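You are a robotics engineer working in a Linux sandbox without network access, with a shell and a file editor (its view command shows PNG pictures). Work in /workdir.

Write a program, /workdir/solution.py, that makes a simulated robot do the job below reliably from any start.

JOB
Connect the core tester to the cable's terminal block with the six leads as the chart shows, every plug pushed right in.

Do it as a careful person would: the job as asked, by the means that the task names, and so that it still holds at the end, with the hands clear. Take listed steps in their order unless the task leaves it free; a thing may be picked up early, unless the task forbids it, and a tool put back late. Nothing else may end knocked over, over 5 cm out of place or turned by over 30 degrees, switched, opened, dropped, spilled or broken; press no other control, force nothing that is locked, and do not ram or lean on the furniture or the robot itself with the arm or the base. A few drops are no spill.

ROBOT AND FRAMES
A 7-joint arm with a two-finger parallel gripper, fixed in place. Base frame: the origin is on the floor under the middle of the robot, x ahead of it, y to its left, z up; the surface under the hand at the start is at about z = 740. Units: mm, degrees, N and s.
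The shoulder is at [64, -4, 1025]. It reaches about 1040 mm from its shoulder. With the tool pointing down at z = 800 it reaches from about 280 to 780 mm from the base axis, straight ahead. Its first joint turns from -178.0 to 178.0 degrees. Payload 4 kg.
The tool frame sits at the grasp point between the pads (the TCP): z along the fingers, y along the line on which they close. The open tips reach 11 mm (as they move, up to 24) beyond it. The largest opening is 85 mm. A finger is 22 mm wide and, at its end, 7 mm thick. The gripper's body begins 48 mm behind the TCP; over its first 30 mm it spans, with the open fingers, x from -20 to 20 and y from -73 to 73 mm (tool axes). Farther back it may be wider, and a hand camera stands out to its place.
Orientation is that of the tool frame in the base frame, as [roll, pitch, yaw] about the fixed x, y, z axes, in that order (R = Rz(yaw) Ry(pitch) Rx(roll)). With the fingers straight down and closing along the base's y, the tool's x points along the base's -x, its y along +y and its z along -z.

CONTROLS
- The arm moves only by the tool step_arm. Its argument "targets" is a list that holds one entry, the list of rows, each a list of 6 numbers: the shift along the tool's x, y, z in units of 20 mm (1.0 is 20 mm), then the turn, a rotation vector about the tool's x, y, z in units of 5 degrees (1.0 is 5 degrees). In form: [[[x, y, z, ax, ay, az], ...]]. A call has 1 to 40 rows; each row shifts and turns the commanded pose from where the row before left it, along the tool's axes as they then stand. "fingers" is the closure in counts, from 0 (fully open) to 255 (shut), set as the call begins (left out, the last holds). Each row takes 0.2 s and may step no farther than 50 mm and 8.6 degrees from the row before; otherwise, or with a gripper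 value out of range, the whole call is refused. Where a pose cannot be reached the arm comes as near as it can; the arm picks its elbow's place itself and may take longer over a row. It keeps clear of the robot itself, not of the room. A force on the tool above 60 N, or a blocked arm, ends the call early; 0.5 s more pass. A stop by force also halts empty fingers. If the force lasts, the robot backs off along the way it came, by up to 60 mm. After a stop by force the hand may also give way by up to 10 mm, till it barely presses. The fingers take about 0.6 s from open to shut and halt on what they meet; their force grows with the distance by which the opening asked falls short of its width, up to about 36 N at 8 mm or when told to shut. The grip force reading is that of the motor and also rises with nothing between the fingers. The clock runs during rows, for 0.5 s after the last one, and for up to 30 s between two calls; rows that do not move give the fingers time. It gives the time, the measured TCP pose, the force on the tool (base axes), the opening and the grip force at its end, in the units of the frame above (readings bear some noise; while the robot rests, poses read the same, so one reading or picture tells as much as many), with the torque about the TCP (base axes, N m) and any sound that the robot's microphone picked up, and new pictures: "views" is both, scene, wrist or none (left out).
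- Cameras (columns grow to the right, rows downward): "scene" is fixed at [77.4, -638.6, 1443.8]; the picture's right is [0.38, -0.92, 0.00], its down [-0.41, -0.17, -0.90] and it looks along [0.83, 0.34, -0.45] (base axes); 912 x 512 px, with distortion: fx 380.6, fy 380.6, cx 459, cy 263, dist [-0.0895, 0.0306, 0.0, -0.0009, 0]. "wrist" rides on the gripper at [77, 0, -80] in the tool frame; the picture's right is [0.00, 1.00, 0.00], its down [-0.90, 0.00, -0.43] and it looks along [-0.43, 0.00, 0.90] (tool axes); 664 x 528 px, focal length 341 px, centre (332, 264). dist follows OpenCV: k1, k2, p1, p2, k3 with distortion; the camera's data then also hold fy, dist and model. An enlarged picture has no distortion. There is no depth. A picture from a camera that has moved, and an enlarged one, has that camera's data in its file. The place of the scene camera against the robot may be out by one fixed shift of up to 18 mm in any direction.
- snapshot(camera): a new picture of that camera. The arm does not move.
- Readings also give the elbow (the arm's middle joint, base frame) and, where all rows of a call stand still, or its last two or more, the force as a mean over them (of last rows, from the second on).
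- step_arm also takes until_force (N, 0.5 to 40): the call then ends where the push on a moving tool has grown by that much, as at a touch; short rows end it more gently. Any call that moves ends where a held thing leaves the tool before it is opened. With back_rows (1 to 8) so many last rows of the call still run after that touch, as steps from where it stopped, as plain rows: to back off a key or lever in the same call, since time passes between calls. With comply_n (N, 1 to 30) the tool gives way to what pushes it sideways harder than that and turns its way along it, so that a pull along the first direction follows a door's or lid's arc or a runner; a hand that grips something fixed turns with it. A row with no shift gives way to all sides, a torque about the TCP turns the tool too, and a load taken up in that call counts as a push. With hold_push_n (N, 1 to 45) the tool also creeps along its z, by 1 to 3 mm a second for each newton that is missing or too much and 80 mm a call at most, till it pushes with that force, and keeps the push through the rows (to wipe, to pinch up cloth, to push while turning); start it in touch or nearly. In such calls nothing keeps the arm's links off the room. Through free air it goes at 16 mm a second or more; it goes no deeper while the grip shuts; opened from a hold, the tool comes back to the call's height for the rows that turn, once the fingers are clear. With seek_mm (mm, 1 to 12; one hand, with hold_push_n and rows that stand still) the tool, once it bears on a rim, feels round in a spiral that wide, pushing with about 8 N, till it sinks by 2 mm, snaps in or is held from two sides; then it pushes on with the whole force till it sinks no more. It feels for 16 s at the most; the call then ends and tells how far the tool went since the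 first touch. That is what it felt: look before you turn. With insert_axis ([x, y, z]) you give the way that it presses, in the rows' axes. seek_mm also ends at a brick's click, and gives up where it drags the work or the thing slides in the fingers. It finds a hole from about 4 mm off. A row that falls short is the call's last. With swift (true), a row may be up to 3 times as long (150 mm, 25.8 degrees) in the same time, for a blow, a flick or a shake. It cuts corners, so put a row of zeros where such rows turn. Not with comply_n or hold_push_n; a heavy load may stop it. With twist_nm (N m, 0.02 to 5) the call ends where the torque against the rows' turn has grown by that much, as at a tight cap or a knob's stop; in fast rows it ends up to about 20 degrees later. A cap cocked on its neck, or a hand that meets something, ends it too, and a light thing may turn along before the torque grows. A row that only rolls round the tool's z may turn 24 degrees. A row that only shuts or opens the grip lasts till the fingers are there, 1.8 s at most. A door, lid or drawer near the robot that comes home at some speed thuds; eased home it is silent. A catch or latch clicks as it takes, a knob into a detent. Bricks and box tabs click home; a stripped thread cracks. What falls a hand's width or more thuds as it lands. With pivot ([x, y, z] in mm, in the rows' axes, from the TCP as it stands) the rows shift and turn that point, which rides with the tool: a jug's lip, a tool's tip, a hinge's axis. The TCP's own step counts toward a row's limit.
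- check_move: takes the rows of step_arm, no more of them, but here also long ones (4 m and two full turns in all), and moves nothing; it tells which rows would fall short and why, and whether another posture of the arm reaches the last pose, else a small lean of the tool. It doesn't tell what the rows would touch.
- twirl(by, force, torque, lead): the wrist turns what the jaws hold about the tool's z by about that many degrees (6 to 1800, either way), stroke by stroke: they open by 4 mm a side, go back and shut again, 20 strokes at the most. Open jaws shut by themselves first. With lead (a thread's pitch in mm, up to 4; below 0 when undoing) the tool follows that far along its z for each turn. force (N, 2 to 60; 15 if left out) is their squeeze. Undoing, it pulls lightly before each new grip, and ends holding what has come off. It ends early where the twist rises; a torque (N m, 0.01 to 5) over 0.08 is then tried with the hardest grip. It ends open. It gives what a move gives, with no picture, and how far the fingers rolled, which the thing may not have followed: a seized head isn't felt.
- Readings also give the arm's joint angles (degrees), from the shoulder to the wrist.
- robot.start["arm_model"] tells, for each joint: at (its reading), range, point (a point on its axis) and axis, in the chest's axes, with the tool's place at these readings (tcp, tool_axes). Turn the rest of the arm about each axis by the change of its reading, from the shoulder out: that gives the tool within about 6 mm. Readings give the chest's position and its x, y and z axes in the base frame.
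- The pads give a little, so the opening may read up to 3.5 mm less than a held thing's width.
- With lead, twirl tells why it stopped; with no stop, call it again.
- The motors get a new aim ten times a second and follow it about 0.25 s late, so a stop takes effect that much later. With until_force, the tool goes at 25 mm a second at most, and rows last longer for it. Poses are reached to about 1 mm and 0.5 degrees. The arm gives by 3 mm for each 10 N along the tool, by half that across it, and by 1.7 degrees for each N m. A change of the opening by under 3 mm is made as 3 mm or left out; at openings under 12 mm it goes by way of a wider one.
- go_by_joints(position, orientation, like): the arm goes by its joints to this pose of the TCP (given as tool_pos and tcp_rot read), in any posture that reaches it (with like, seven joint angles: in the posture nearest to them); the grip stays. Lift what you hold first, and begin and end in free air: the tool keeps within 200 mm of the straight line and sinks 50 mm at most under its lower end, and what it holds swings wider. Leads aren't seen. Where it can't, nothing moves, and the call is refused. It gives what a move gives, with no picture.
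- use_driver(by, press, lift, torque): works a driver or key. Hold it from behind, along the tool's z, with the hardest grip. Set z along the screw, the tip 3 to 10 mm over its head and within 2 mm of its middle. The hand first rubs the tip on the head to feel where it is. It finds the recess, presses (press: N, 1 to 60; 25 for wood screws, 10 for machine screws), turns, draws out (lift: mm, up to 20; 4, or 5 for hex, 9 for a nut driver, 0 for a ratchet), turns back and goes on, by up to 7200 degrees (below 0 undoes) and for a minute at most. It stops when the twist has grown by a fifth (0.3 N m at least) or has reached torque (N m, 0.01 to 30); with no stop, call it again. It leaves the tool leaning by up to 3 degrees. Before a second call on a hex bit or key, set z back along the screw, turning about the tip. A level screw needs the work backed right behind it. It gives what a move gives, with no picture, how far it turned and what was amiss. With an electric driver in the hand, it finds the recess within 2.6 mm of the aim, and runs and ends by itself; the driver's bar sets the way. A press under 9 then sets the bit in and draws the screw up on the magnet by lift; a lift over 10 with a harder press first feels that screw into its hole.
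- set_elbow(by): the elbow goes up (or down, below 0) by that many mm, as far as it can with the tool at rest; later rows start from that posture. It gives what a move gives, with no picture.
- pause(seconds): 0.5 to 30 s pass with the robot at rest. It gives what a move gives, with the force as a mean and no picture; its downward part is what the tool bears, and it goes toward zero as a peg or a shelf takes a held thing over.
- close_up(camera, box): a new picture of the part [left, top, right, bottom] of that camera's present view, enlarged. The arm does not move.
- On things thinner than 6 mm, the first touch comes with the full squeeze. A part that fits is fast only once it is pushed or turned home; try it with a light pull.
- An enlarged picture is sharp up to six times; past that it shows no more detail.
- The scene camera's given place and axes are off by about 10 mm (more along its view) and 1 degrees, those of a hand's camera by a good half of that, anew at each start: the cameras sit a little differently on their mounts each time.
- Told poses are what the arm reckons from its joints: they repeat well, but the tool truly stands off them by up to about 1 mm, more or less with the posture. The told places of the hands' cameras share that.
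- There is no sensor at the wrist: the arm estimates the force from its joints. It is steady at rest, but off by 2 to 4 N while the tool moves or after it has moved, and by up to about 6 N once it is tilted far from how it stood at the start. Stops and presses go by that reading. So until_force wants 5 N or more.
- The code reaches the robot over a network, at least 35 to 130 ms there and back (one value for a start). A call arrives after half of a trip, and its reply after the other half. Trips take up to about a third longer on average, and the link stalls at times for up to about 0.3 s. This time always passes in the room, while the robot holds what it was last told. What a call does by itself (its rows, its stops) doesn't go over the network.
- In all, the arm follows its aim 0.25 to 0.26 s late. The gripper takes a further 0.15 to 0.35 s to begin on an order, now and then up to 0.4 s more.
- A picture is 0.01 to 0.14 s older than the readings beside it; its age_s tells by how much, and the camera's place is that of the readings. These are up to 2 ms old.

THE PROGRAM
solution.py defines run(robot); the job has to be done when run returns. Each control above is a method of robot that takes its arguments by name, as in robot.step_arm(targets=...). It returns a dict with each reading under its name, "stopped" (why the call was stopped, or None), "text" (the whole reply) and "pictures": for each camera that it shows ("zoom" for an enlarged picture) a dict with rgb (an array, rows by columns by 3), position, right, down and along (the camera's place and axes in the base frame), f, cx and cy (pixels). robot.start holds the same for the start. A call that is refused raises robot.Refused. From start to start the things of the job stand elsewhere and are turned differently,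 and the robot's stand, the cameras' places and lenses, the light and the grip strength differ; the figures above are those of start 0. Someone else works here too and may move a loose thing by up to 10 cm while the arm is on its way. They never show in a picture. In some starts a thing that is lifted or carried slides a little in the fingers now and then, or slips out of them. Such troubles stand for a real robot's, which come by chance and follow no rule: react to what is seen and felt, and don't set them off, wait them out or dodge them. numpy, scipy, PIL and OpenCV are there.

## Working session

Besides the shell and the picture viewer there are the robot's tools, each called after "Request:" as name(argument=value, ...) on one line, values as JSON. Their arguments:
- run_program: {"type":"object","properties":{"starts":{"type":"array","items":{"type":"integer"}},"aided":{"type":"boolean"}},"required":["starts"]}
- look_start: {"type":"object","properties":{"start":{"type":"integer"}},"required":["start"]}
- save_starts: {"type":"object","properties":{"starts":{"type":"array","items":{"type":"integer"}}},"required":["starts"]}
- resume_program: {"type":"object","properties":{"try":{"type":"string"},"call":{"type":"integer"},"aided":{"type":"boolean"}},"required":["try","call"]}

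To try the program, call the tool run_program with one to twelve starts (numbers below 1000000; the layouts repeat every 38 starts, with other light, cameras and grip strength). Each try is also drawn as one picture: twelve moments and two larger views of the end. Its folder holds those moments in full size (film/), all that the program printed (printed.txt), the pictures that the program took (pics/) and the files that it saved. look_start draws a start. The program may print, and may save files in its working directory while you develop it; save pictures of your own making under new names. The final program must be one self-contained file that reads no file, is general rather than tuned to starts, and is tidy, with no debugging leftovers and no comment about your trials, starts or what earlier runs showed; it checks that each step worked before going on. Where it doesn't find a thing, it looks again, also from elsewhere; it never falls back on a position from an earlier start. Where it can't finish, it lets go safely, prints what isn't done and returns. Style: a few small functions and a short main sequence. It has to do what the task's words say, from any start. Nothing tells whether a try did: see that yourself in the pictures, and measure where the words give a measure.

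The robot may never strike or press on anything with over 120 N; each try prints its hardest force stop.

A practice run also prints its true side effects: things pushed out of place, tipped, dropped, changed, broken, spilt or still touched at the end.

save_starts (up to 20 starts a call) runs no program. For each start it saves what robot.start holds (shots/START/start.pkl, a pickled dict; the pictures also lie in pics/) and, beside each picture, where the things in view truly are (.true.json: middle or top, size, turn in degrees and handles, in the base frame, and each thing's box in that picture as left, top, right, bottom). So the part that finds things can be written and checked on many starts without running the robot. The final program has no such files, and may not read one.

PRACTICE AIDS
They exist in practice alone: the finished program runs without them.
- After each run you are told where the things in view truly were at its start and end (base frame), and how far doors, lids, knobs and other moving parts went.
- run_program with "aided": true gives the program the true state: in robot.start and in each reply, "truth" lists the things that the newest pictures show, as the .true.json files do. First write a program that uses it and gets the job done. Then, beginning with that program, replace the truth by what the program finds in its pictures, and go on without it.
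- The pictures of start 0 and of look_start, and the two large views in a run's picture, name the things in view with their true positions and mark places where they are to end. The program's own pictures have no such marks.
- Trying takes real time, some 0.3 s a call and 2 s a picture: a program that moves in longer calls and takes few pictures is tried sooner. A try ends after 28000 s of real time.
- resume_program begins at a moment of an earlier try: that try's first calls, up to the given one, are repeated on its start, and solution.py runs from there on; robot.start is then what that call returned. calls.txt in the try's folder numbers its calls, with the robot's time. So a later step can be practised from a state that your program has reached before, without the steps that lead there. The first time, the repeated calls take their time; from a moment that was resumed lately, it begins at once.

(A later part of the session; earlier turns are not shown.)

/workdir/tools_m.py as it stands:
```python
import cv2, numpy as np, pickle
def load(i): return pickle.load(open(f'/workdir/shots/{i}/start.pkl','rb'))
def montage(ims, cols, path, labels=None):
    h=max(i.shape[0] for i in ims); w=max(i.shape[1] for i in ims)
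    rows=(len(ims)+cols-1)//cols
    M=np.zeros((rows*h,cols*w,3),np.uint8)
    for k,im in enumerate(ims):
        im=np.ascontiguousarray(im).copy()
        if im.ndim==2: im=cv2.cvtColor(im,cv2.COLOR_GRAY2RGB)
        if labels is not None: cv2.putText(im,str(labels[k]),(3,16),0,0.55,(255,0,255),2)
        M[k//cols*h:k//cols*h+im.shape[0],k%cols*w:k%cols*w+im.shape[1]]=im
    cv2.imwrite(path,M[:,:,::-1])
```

View /workdir/tmp/w0.png

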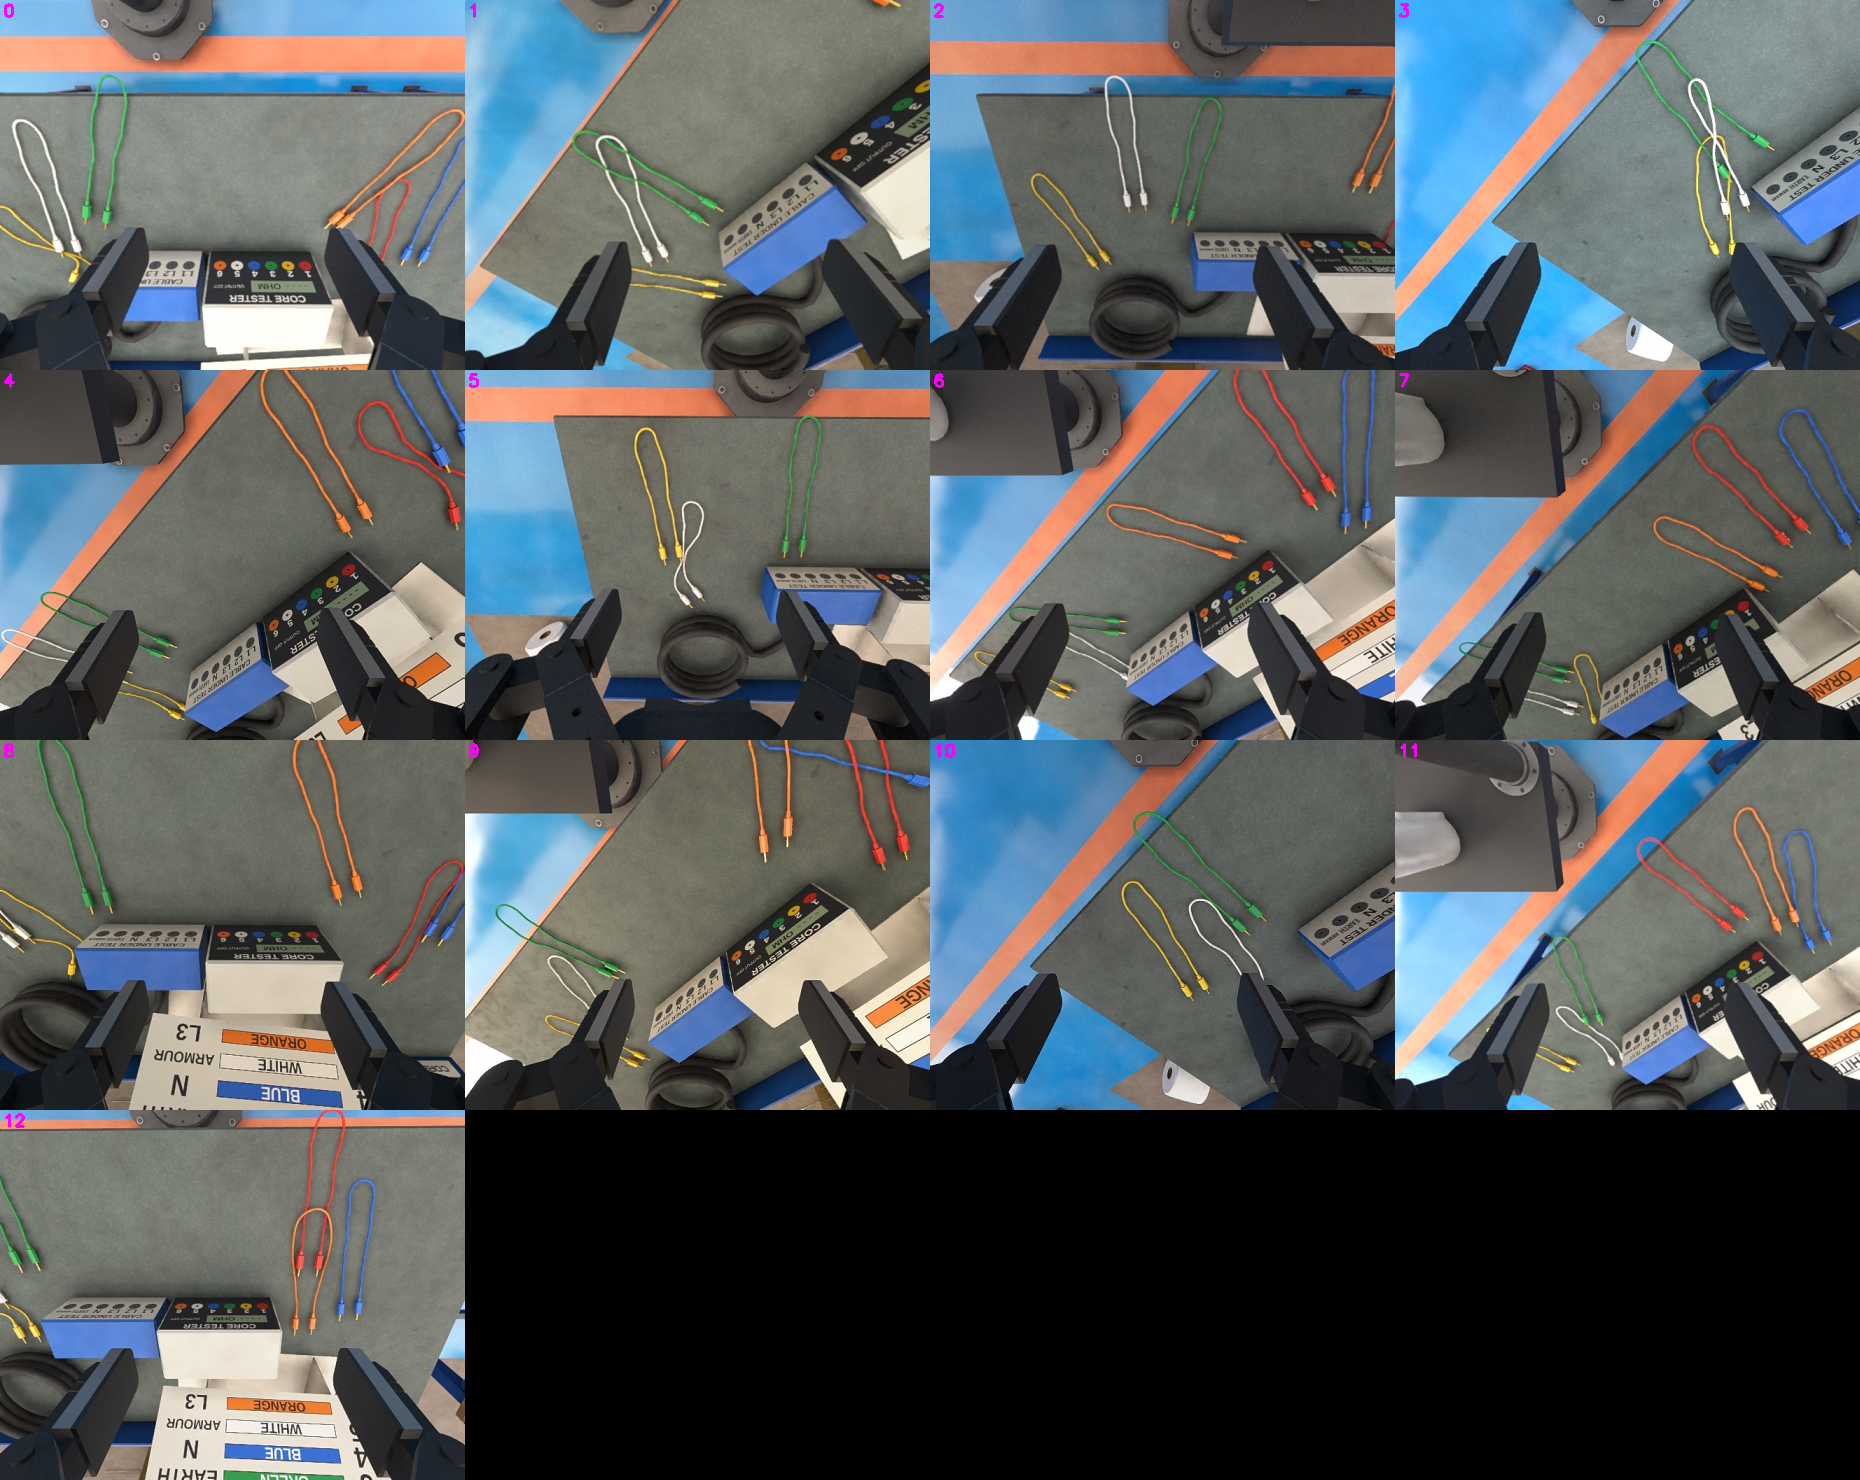

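View /workdir/tmp/s0.png

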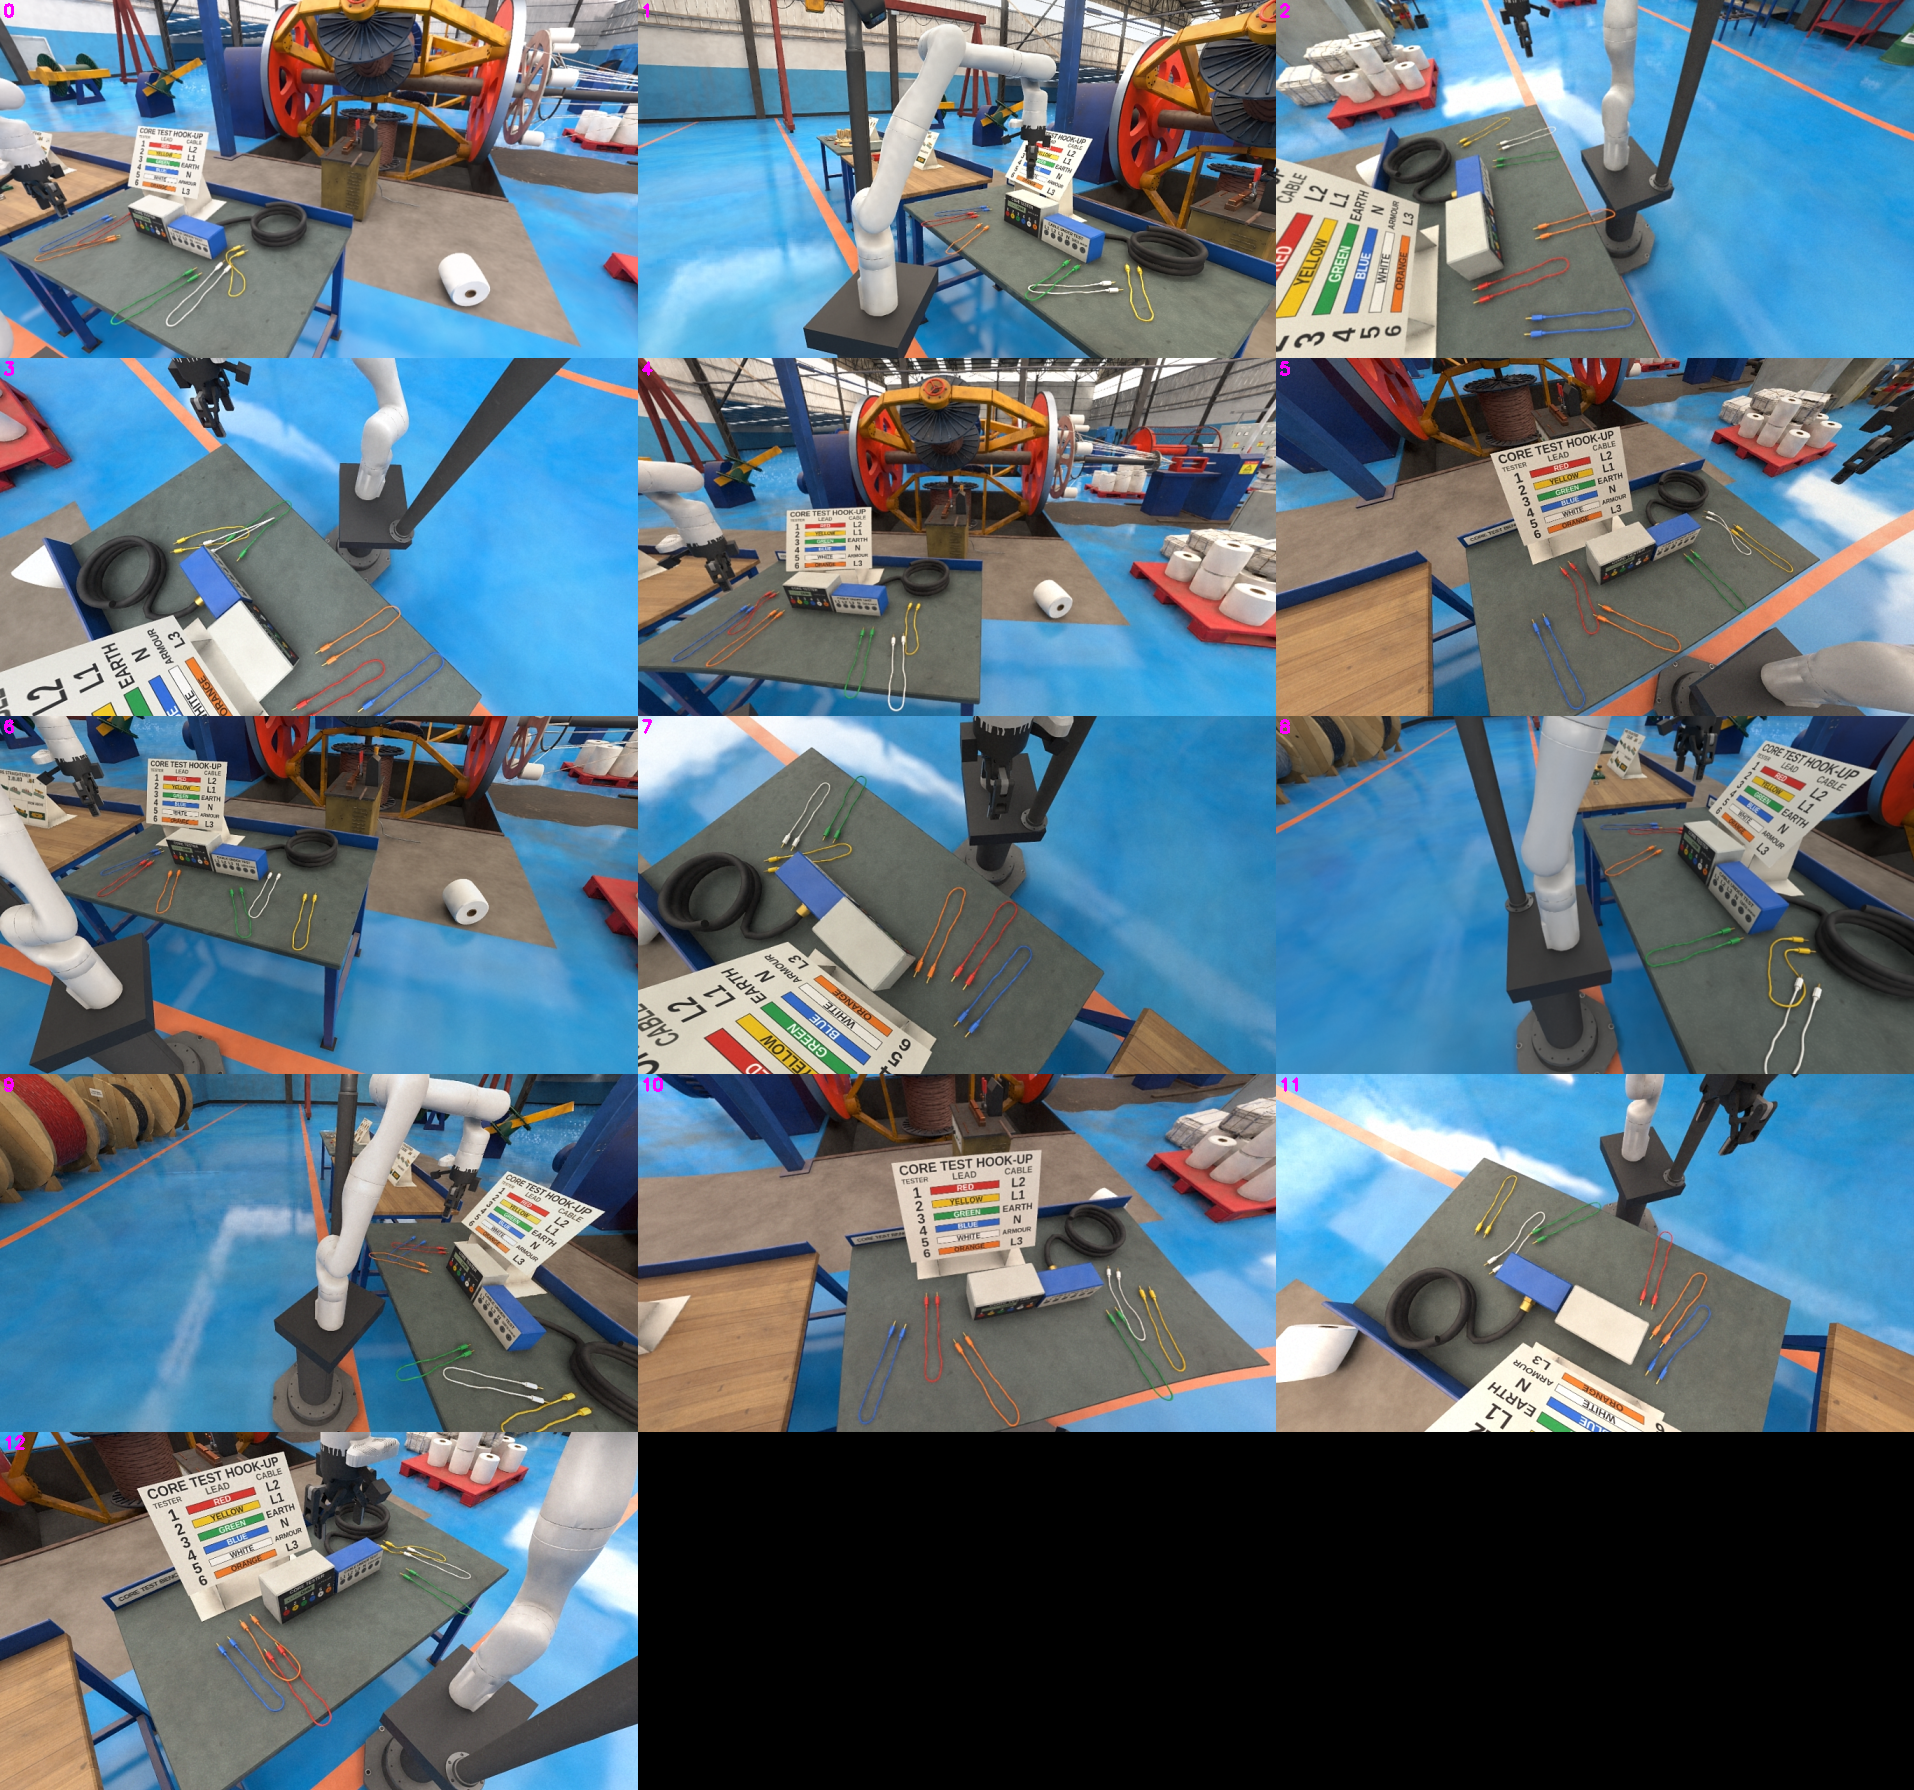

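View /workdir/tmp/s13.png

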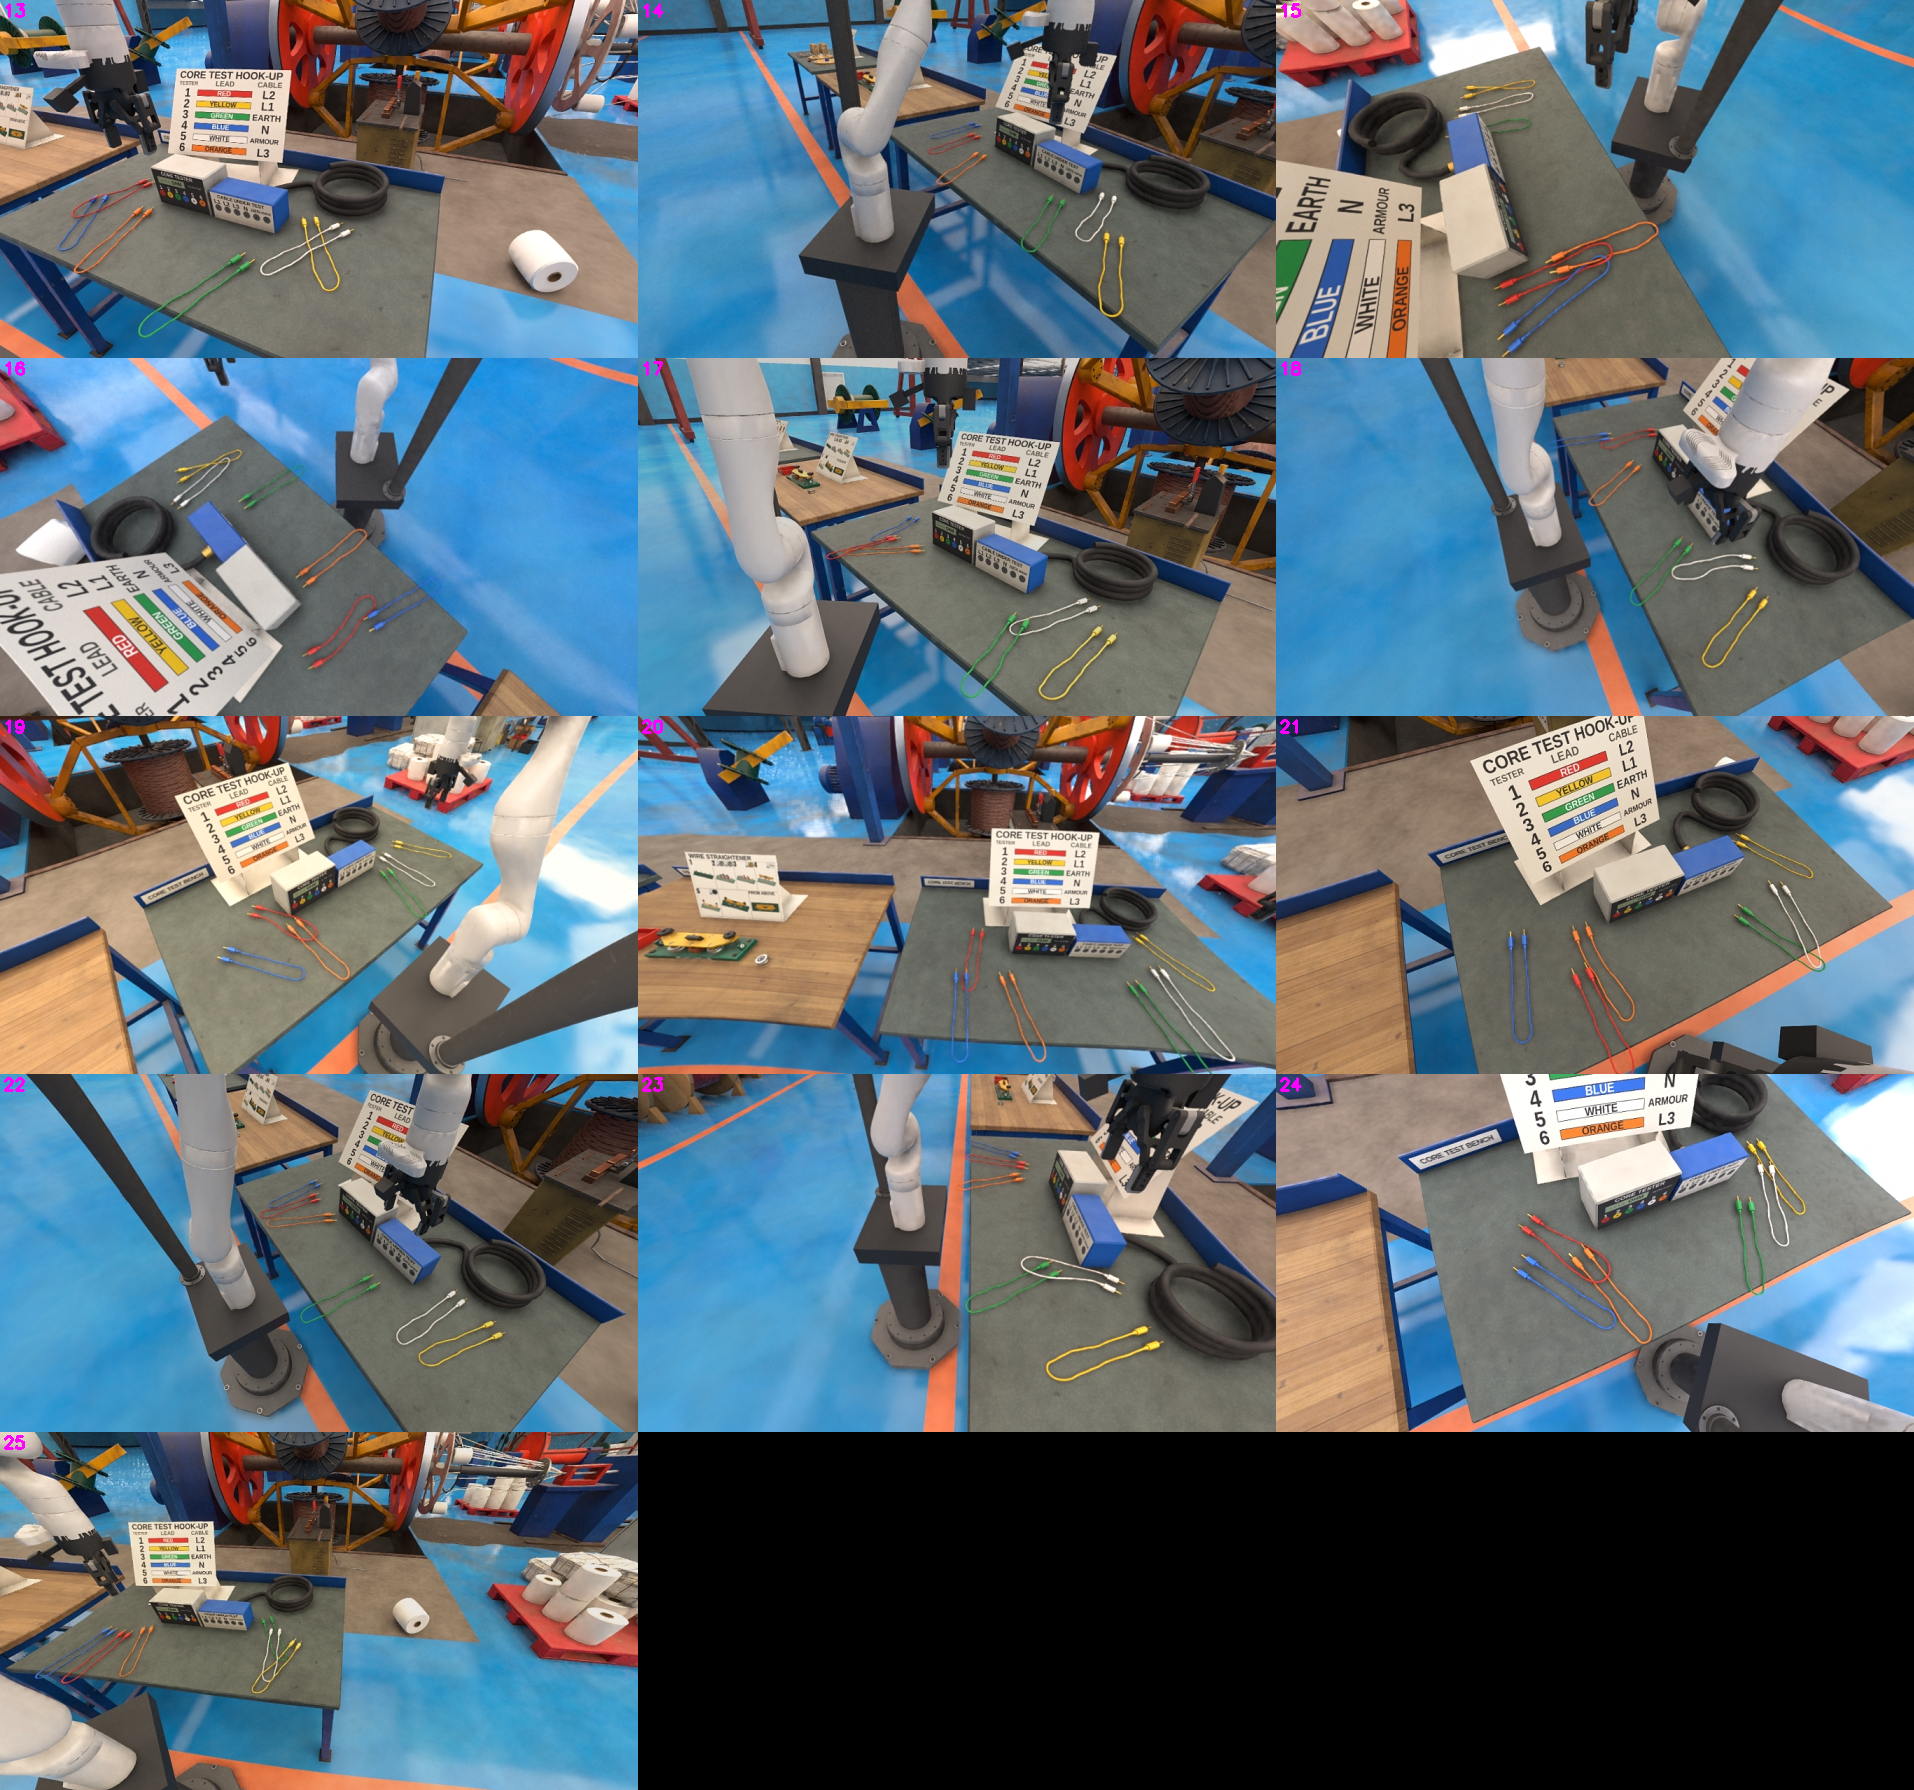

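View /workdir/tmp/s26.png

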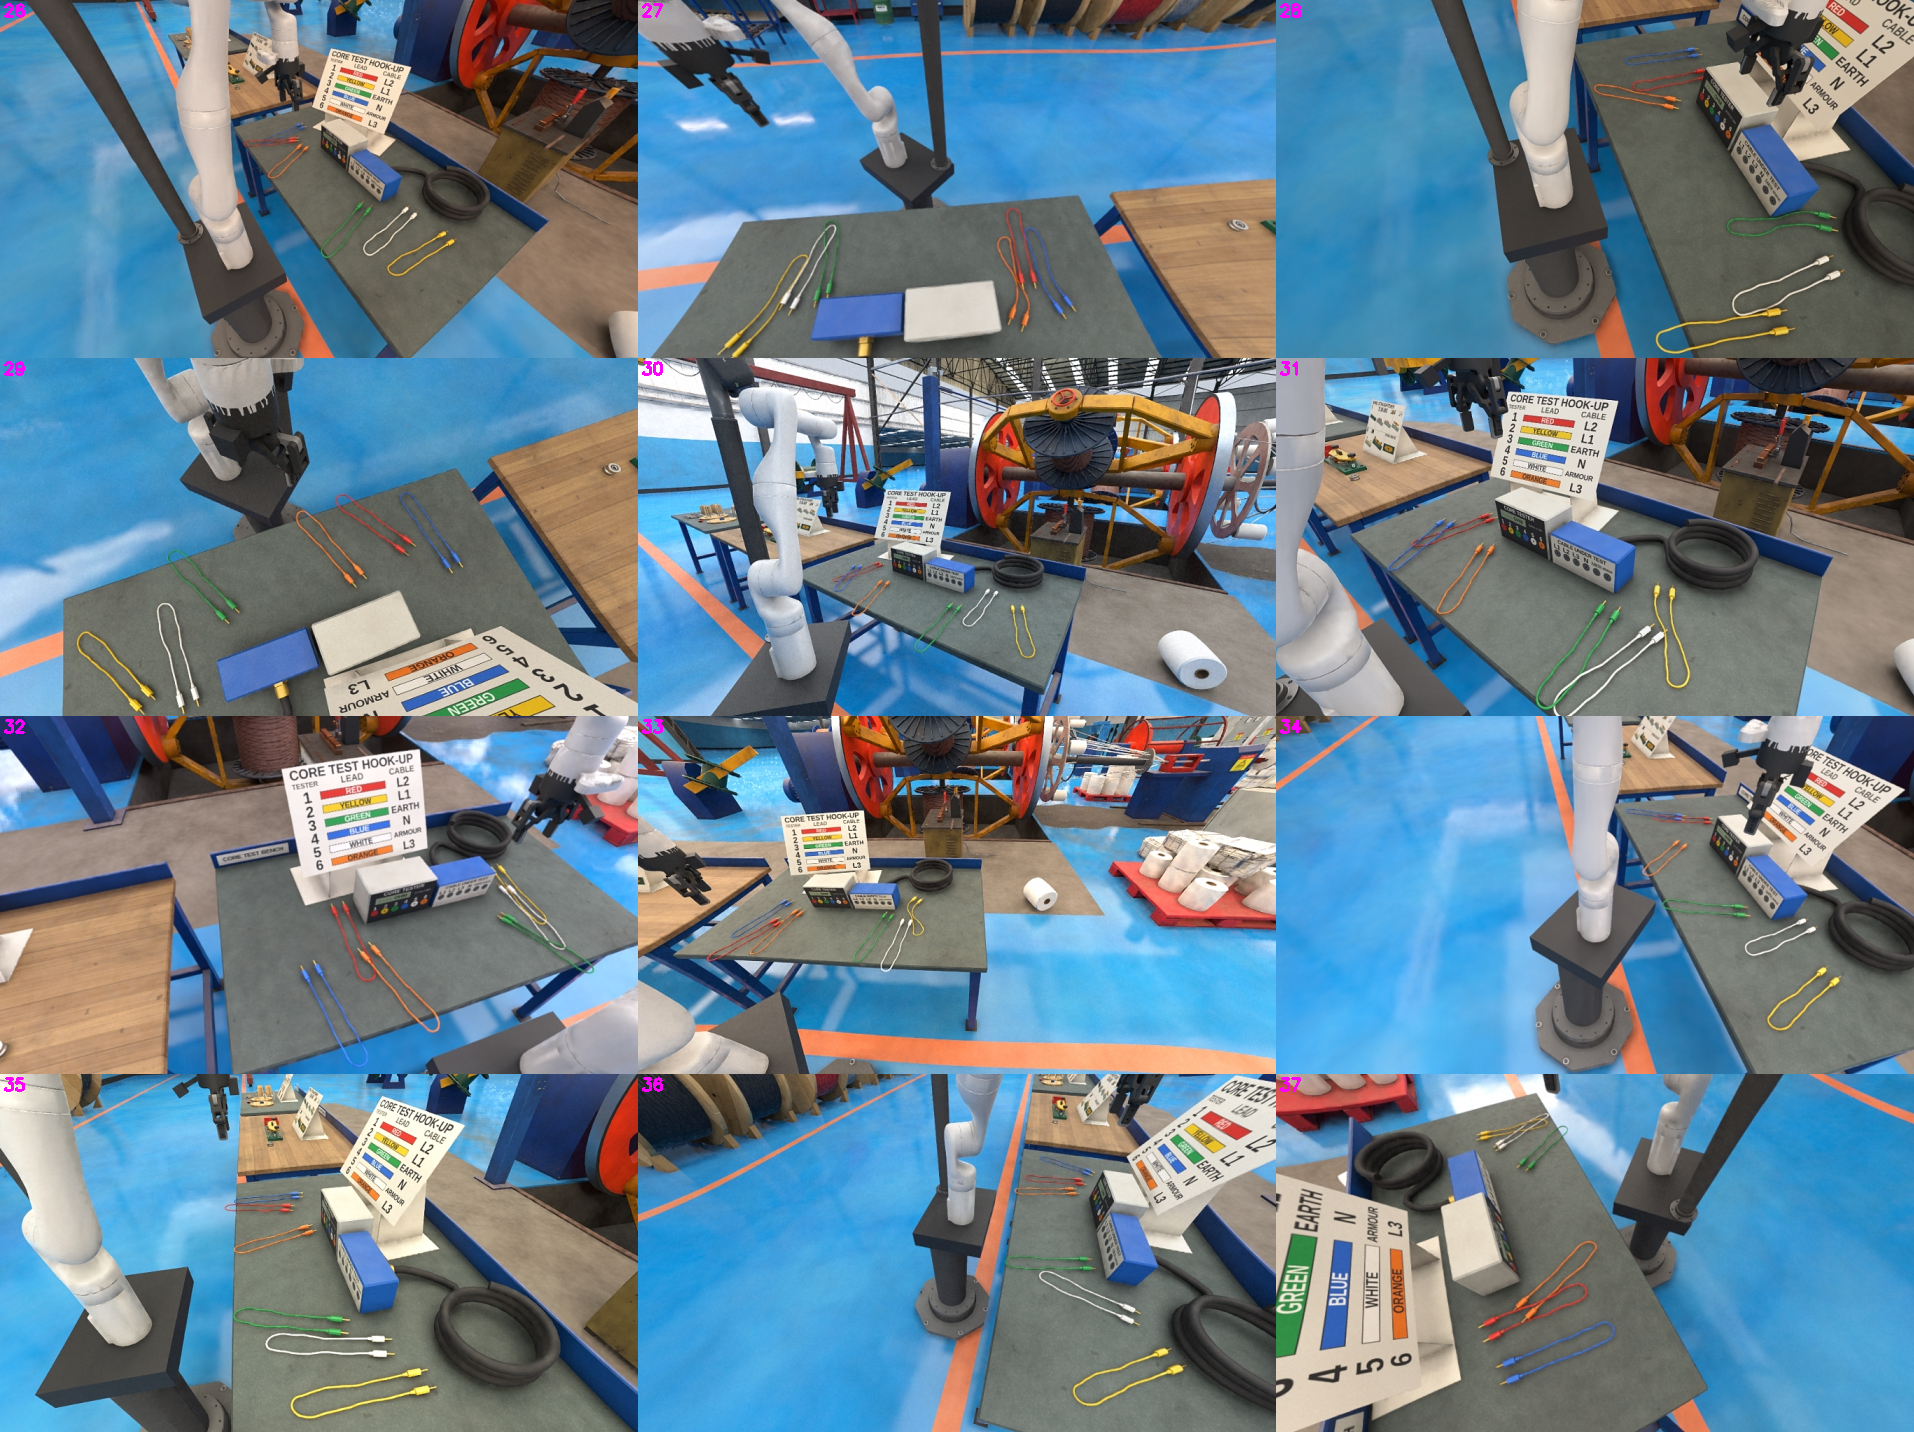

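```bash
cd /workdir; cat > base.py <<'E'
import numpy as np, cv2, pickle, time
from scipy.spatial.transform import Rotation as Rot

def pose_of(r):
    return np.array(r['tool_pos'],float), Rot.from_euler('xyz', r['tcp_rot'], degrees=True).as_matrix()

def tool_R(heading, tilt):
    h=np.radians(heading); t=np.radians(tilt)
    f=np.array([np.cos(h),np.sin(h),0.]); up=np.array([0,0,1.])
    z=f*np.sin(t)-up*np.cos(t); x=-f*np.cos(t)-up*np.sin(t)
    return np.column_stack([x,np.cross(z,x),z])

def rows_between(p0,R0,p1,R1,mm=35,deg=7):
    rv=Rot.from_matrix(R0.T@R1).as_rotvec()
    n=max(1,int(np.ceil(max(np.linalg.norm(p1-p0)/mm,np.degrees(np.linalg.norm(rv))/deg))))
    rows=[]
    for k in range(n):
        Rk=R0@Rot.from_rotvec(rv*k/n).as_matrix()
        rows.append(list(Rk.T@(p1-p0)/n/20)+list(np.degrees(rv)/n/5))
    return [[float(v) for v in r] for r in rows]

class Arm:
    def __init__(s,robot):
        s.robot=robot; s.r=robot.start; s.log=[]
    def go(s,p,R,mm=35,deg=7,**kw):
        p0,R0=pose_of(s.r); p=np.array(p,float)
        rows=rows_between(p0,R0,p,R,mm,deg)
        for i in range(0,len(rows),40):
            s.r=s.robot.step_arm(targets=[rows[i:i+40]],**kw)
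        q,Q=pose_of(s.r)
        print('go',p.round(1),'err',(q-p).round(2),np.degrees(Rot.from_matrix(Q@R.T).as_rotvec()).round(2),'F',s.r['ft_force'],s.r['torque'],'w',s.r['grip_width'],s.r['stopped'],'t',s.r['time_s'])
        return s.r
    def keep(s,tag,r=None):
        r=r or s.r
        s.log.append((tag,dict(r),dict((k,v) for k,v in s.r.items() if k!='pictures')))
    def save(s):
        pickle.dump(s.log,open('log.pkl','wb'))
E
cat base.py > solution.py; cat >> solution.py <<'E'
def run(robot):
    import os; print(os.getcwd(), os.listdir('.'), os.path.exists('/workdir/base.py'), os.cpu_count())
    a=Arm(robot); t=time.time()
    def look(tag,p,R,box=None,**kw):
        a.go(p,R,views='wrist',**kw); a.keep(tag)
        print(time.time()-t)
        if box:
            r=robot.close_up(camera='wrist',box=box); a.keep(tag+'z',r); print(r['text'],{k:(v if k!='rgb' else v.shape) for k,v in r['pictures']['zoom'].items()},time.time()-t)
    look('a',[480,370,900],tool_R(0,20),[0,0,664,528])
    print(a.r['text'])
    look('b',[520,370,830],tool_R(0,30),[132,164,532,464])
    look('c',[520,150,830],tool_R(0,30),[132,164,532,464])
    look('d',[500,260,900],tool_R(0,20),[0,100,664,450])
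    look('e',[500,260,1000],tool_R(0,60),[0,0,664,528])
    look('f',[525,60,900],tool_R(-18,0),[232,164,432,364])
    look('g',[525,60,800],tool_R(-18,0),[232,200,432,400],fingers=160)
    look('h',[525,40,830],tool_R(72,20),[232,200,432,400],fingers=255)
    a.save()
E
```

```text
(no output)
```

Request:
run_program(starts=[0], aided=true)

```text
start 0: the program ran to its end; ended at 19 s after 16 calls; force stops 0; side effects: none; picture: runs/004_start0/film.png
truly, at the start (base frame, mm): red lead middle [553.0, 606.0, 743.0]; yellow lead middle [589.0, -85.0, 743.0]; yellow plug middle [702.0, -17.0, 747.0], turned -121.0 degrees; yellow plug middle [683.0, -50.0, 747.0], turned -121.0 degrees; green lead middle [381.0, 88.0, 743.0]; green plug middle [525.0, 60.0, 747.0], turned -108.0 degrees; green plug middle [513.0, 24.0, 747.0], turned -108.0 degrees; blue lead middle [472.0, 702.0, 743.0]; blue plug middle [620.0, 706.0, 747.0], turned -96.0 degrees; blue plug middle [616.0, 668.0, 747.0], turned -96.0 degrees; white lead middle [451.0, -39.0, 743.0]; white plug middle [596.0, -18.0, 747.0], turned -89.0 degrees; white plug middle [597.0, -56.0, 747.0], turned -89.0 degrees; orange lead middle [416.0, 601.0, 743.0]; orange plug middle [535.0, 521.0, 747.0], turned -129.0 degrees; orange plug middle [527.0, 503.0, 747.0], turned -126.0 degrees
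truly, at the end (base frame, mm): red lead middle [553.0, 606.0, 743.0]; yellow lead middle [589.0, -85.0, 743.0]; yellow plug middle [702.0, -17.0, 747.0], turned -121.0 degrees; yellow plug middle [683.0, -50.0, 747.0], turned -121.0 degrees; green lead middle [381.0, 88.0, 743.0]; green plug middle [525.0, 60.0, 747.0], turned -108.0 degrees; green plug middle [513.0, 24.0, 747.0], turned -108.0 degrees; blue lead middle [472.0, 702.0, 743.0]; blue plug middle [620.0, 706.0, 747.0], turned -96.0 degrees; blue plug middle [616.0, 668.0, 747.0], turned -96.0 degrees; white lead middle [451.0, -39.0, 743.0]; white plug middle [596.0, -18.0, 747.0], turned -89.0 degrees; white plug middle [597.0, -56.0, 747.0], turned -89.0 degrees; orange lead middle [416.0, 601.0, 743.0]; orange plug middle [535.0, 521.0, 747.0], turned -129.0 degrees; orange plug middle [527.0, 503.0, 747.0], turned -126.0 degrees
, 'right': array([1.7e-03, 1.0e+00, 4.0e-04]), 'down': array([ 0.569 , -0.0014,  0.8223]), 'along': array([ 0.8223, -0.0012, -0.569 ]), 'f': 566.8, 'cx': 332.0, 'cy': 181.0, 'age_s': 0.036, 'rgb': (528, 664, 3)} 6.250349760055542
go [500. 260. 900.] err [0.1 0.2 0.1] [-0.19 -0.3  -0.27] F [1.8, 3.1, 0.8] [-0.51, 0.03, -0.22] w 85.1 None t 7.3
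7.475602626800537
1.00 times; it has an f, cx and cy of its own {'position': array([400.7, 261.2, 948.9]), 'right': array([ 0.0036,  1.    , -0.0017]), 'down': array([ 0.698 , -0.0013,  0.7162]), 'along': array([ 0.7162, -0.0038, -0.698 ]), 'f': 341.4, 'cx': 332.0, 'cy': 264.0, 'age_s': 0.053, 'rgb': (528, 664, 3)} 7.889158487319946
go [ 500.  260. 1000.] err [-0.3 -0.1  0.2] [ 0.25 -0.    0.03] F [-0.1, 2.8, -0.1] [-0.3, -0.34, -0.47] w 85.1 None t 9.9
9.905925750732422
1.00 times; it has an f, cx and cy of its own {'position': array([392.5, 260.4, 974. ]), 'right': array([-6.0e-04,  1.0e+00,  5.3e-03]), 'down': array([ 0.0786, -0.0052,  0.9969]), 'along': array([ 0.997 ,  0.001 , -0.0786]), 'f': 341.4, 'cx': 332.0, 'cy': 264.0, 'age_s': 0.023, 'rgb': (528, 664, 3)} 10.389522552490234
go [525.  60. 900.] err [1.  0.4 0.1] [-0.06  0.13  0.2 ] F [0.9, 2.1, 0.1] [-0.25, -0.09, 0.07] w 85.1 None t 13.3
12.840322732925415
2.64 times; it has an f, cx and cy of its own {'position': array([453.5,  83.4, 980.3]), 'right': array([0.3056, 0.9522, 0.    ]), 'down': array([ 0.8608, -0.2762,  0.4274]), 'along': array([ 0.407 , -0.1305, -0.9041]), 'f': 901.4, 'cx': 332.0, 'cy': 264.0, 'age_s': 0.025, 'rgb': (528, 664, 3)} 13.558166265487671
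go [525.  60. 800.] err [-0.3 -0.5  0. ] [ 0.16 -0.16 -0.3 ] F [2.5, 2.2, -0.1] [-0.23, 0.19, 0.01] w 31.5 None t 15.1
15.006909847259521
2.64 times; it has an f, cx and cy of its own {'position': array([451.8,  83.7, 880.4]), 'right': array([0.314 , 0.9494, 0.0044]), 'down': array([ 0.8559, -0.2851,  0.4315]), 'along': array([ 0.4109, -0.1317, -0.9021]), 'f': 901.4, 'cx': 332.0, 'cy': 169.0, 'age_s': 0.041, 'rgb': (528, 664, 3)} 15.439419269561768
go [525.  40. 830.] err [ 1.2  2.8 -4.1] [ -1.45   3.08 -12.96] F [-1.1, 1.4, 0.6] [-0.29, -0.33, -0.07] w 0.0 None t 19.1
18.71009373664856
2.64 times; it has an f, cx and cy of its own {'position': array([477.9, -41.1, 879.4]), 'right': array([-0.8567,  0.5144,  0.0382]), 'down': array([0.3995, 0.6146, 0.6802]), 'along': array([ 0.3265,  0.598 , -0.732 ]), 'f': 901.4, 'cx': 332.0, 'cy': 169.0, 'age_s': 0.036, 'rgb': (528, 664, 3)} 19.40523862838745
```

```bash
cd /workdir; ls -R runs/004_start0 | head -60; cut -c1-400 runs/004_start0/printed.txt | head -30; cat runs/004_start0/calls.txt | cut -c1-200; python3 -c "
from tools_m import *
L=pickle.load(open('runs/004_start0/log.pkl','rb'))
ims=[list(r['pictures'].values())[0]['rgb'] for t,r,_ in L]; tags=[t for t,_,_ in L]
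montage([ims[i] for i in (0,3,5,7,8,10)],3,'tmp/a.png',[tags[i] for i in (0,3,5,7,8,10)])
montage([ims[i] for i in (11,12,13,14,15,2)],3,'tmp/b.png',[tags[i] for i in (11,12,13,14,15,2)])
"
```

```text
runs/004_start0:
calls.txt
film
film.png
log.pkl
pics
printed.txt
solution.py

runs/004_start0/film:
00_0s.png
01_0s.png
02_6s.png
03_6s.png
04_6s.png
05_13s.png
06_13s.png
07_19s.png
08_19s.png
09_19s.png
10_19s.png
11_19s.png

runs/004_start0/pics:
000_scene.json
000_scene.png
000_wrist.json
000_wrist.png
001_wrist.json
001_wrist.png
002_zoom.json
002_zoom.png
003_wrist.json
003_wrist.png
004_zoom.json
004_zoom.png
005_wrist.json
005_wrist.png
007_zoom.json
007_zoom.png
008_wrist.json
008_wrist.png
009_zoom.json
009_zoom.png
010_wrist.json
010_wrist.png
011_zoom.json
011_zoom.png
012_wrist.json
012_wrist.png
014_zoom.json
014_zoom.png
015_wrist.json
015_wrist.png
016_zoom.json
016_zoom.png
017_wrist.json
017_wrist.png
019_zoom.json
019_zoom.png
/workdir/runs/004_start0 ['.link', 'solution.py', 'printed.txt', 'pics'] True 2
go [480. 370. 900.] err [ 0.1 -0.2  0.1] [ 0.  -0.1  0.1] F [0.7, 2.4, -0.8] [-0.35, -0.11, -0.19] w 85.1 None t 2.2
1.7986702919006348
1.00 times; it has an f, cx and cy of its own {'position': array([381.4, 370.1, 949.2]), 'right': array([-6.e-04,  1.e+00,  1.e-03]), 'down': array([ 7.002e-01, -4.000e-04,  7.140e-01]), 'along': array([ 0.714 ,  0.001 , -0.7002]), 'f': 341.4, 'cx': 332.0, 'cy': 264.0, 'age_s': 0.053, 'rgb': (528, 664, 3)} 2.223066806793213
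time_s: 2.2
tool_pos: [480.1, 369.8, 900.1]
tcp_rot: [-180.0, 20.1, -179.9]
ft_force: [0.7, 2.4, -0.8]
torque: [-0.35, -0.11, -0.19]
grip_width: 85.1
grasp_force: 0.0
joint angles: [55.0, 33.3, 8.6, 93.1, 15.4, 41.4, 121.1]
elbow: [197.1, 187.1, 1376.1]
joints allow a turn about the tool's z of: [360.0, -80.0]
chest position: [0.0, -0.1, 1024.8]
chest axes: [[1.0, 0.0, 0.0001], [0.0, 1.0, 0.0], [-0.0001, 0.0, 1.0]]
go [520. 370. 830.] err [ 0.2  0.1 -0.2] [ 0.   0.1 -0.1] F [2.8, 3.5, 0.2] [-0.5, 0.23, -0.33] w 85.1 None t 3.7
3.3776493072509766
1.66 times; it has an f, cx and cy of its own {'position': array([414.3, 370.4, 861.4]), 'right': array([ 2.2e-03,  1.0e+00, -5.0e-04]), 'down': array([ 5.689e-01, -8.000e-04,  8.225e-01]), 'along': array([ 0.8225, -0.0021, -0.5689]), 'f': 566.8, 'cx': 332.0, 'cy': 181.0, 'age_s': 0.03, 'rgb': (528, 664, 3)} 3.8481733798980713
go [520. 150. 830.] err [-0.5 -0.2 -0.6] [0.09 0.2  0.05] F [1.1, -0.3, 0.2] [-0.08, 0.13, 0.06] w 85.1 None t 5.8
5.490312099456787
1.66 times; it has an f, cx and cy of its own {'position': array([414. , 150.3, 861. ]), 'right': array([1.7e-03, 1.0e+00, 4.0e-04]), 'down': array([ 0.569 , -0.0014,  0.8223]), 'along': array([ 0.8223, -0.0012, -0.569 ]), 'f': 566.8, 'cx': 332.0, 'cy': 181.0, 'age_s': 0.036, 'rgb': (528, 664, 3)} 6.250349760055542
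go [500. 260. 900.] err [0.1 0.2 0.1] [-0.19 -0.3  -0.27] F [1.8, 3.1, 0.8] [-0.51, 0.03, -0.22] w 85.1 None t 7.3
7.475602626800537
1.00 times; it has an f, cx and cy of its own {'position': array([400.7, 261.2, 948.9]), 'right': array([ 0.0036,  1.    , -0.0017]), 'down': array([ 0.698 , -0.0013,  0.7162]), 'along': array([ 0.7162, -0.0038, -0.698 ]), 'f': 341.4, 'cx': 332.0, 'cy': 264.0, 'age_s': 0.053, 'rgb': (528, 664, 3)} 7.889158487319946
go [ 500.  260. 1000.] err [-0.3 -0.1  0.2] [ 0.25 -0.    0.03] F [-0.1, 2.8, -0.1] [-0.3, -0.34, -0.47] w 85.1 None t 9.9
9.905925750732422
1.00 times; it has an f, cx and cy of its own {'position': array([392.5, 260.4, 974. ]), 'right': array([-6.0e-04,  1.0e+00,  5.3e-03]), 'down': array([ 0.0786, -0.0052,  0.9969]), 'along': array([ 0.997 ,  0.001 , -0.0786]), 'f': 341.4, 'cx': 332.0, 'cy': 264.0, 'age_s': 0.023, 'rgb': (528, 664, 3)} 10.389522552490234
go [525.  60. 900.] err [1.  0.4 0.1] [-0.06  0.13  0.2 ] F [0.9, 2.1, 0.1] [-0.25, -0.09, 0.07] w 85.1 None t 13.3
12.840322732925415
1 2.2 s step_arm
2 2.3 s close_up
3 3.7 s step_arm
4 3.8 s close_up
5 5.8 s step_arm
6 5.9 s close_up
7 7.3 s step_arm
8 7.4 s close_up
9 9.9 s step_arm
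10 10.0 s close_up
11 13.3 s step_arm
12 13.4 s close_up
13 15.1 s step_arm
14 15.2 s close_up
15 19.1 s step_arm
16 19.2 s close_up
```

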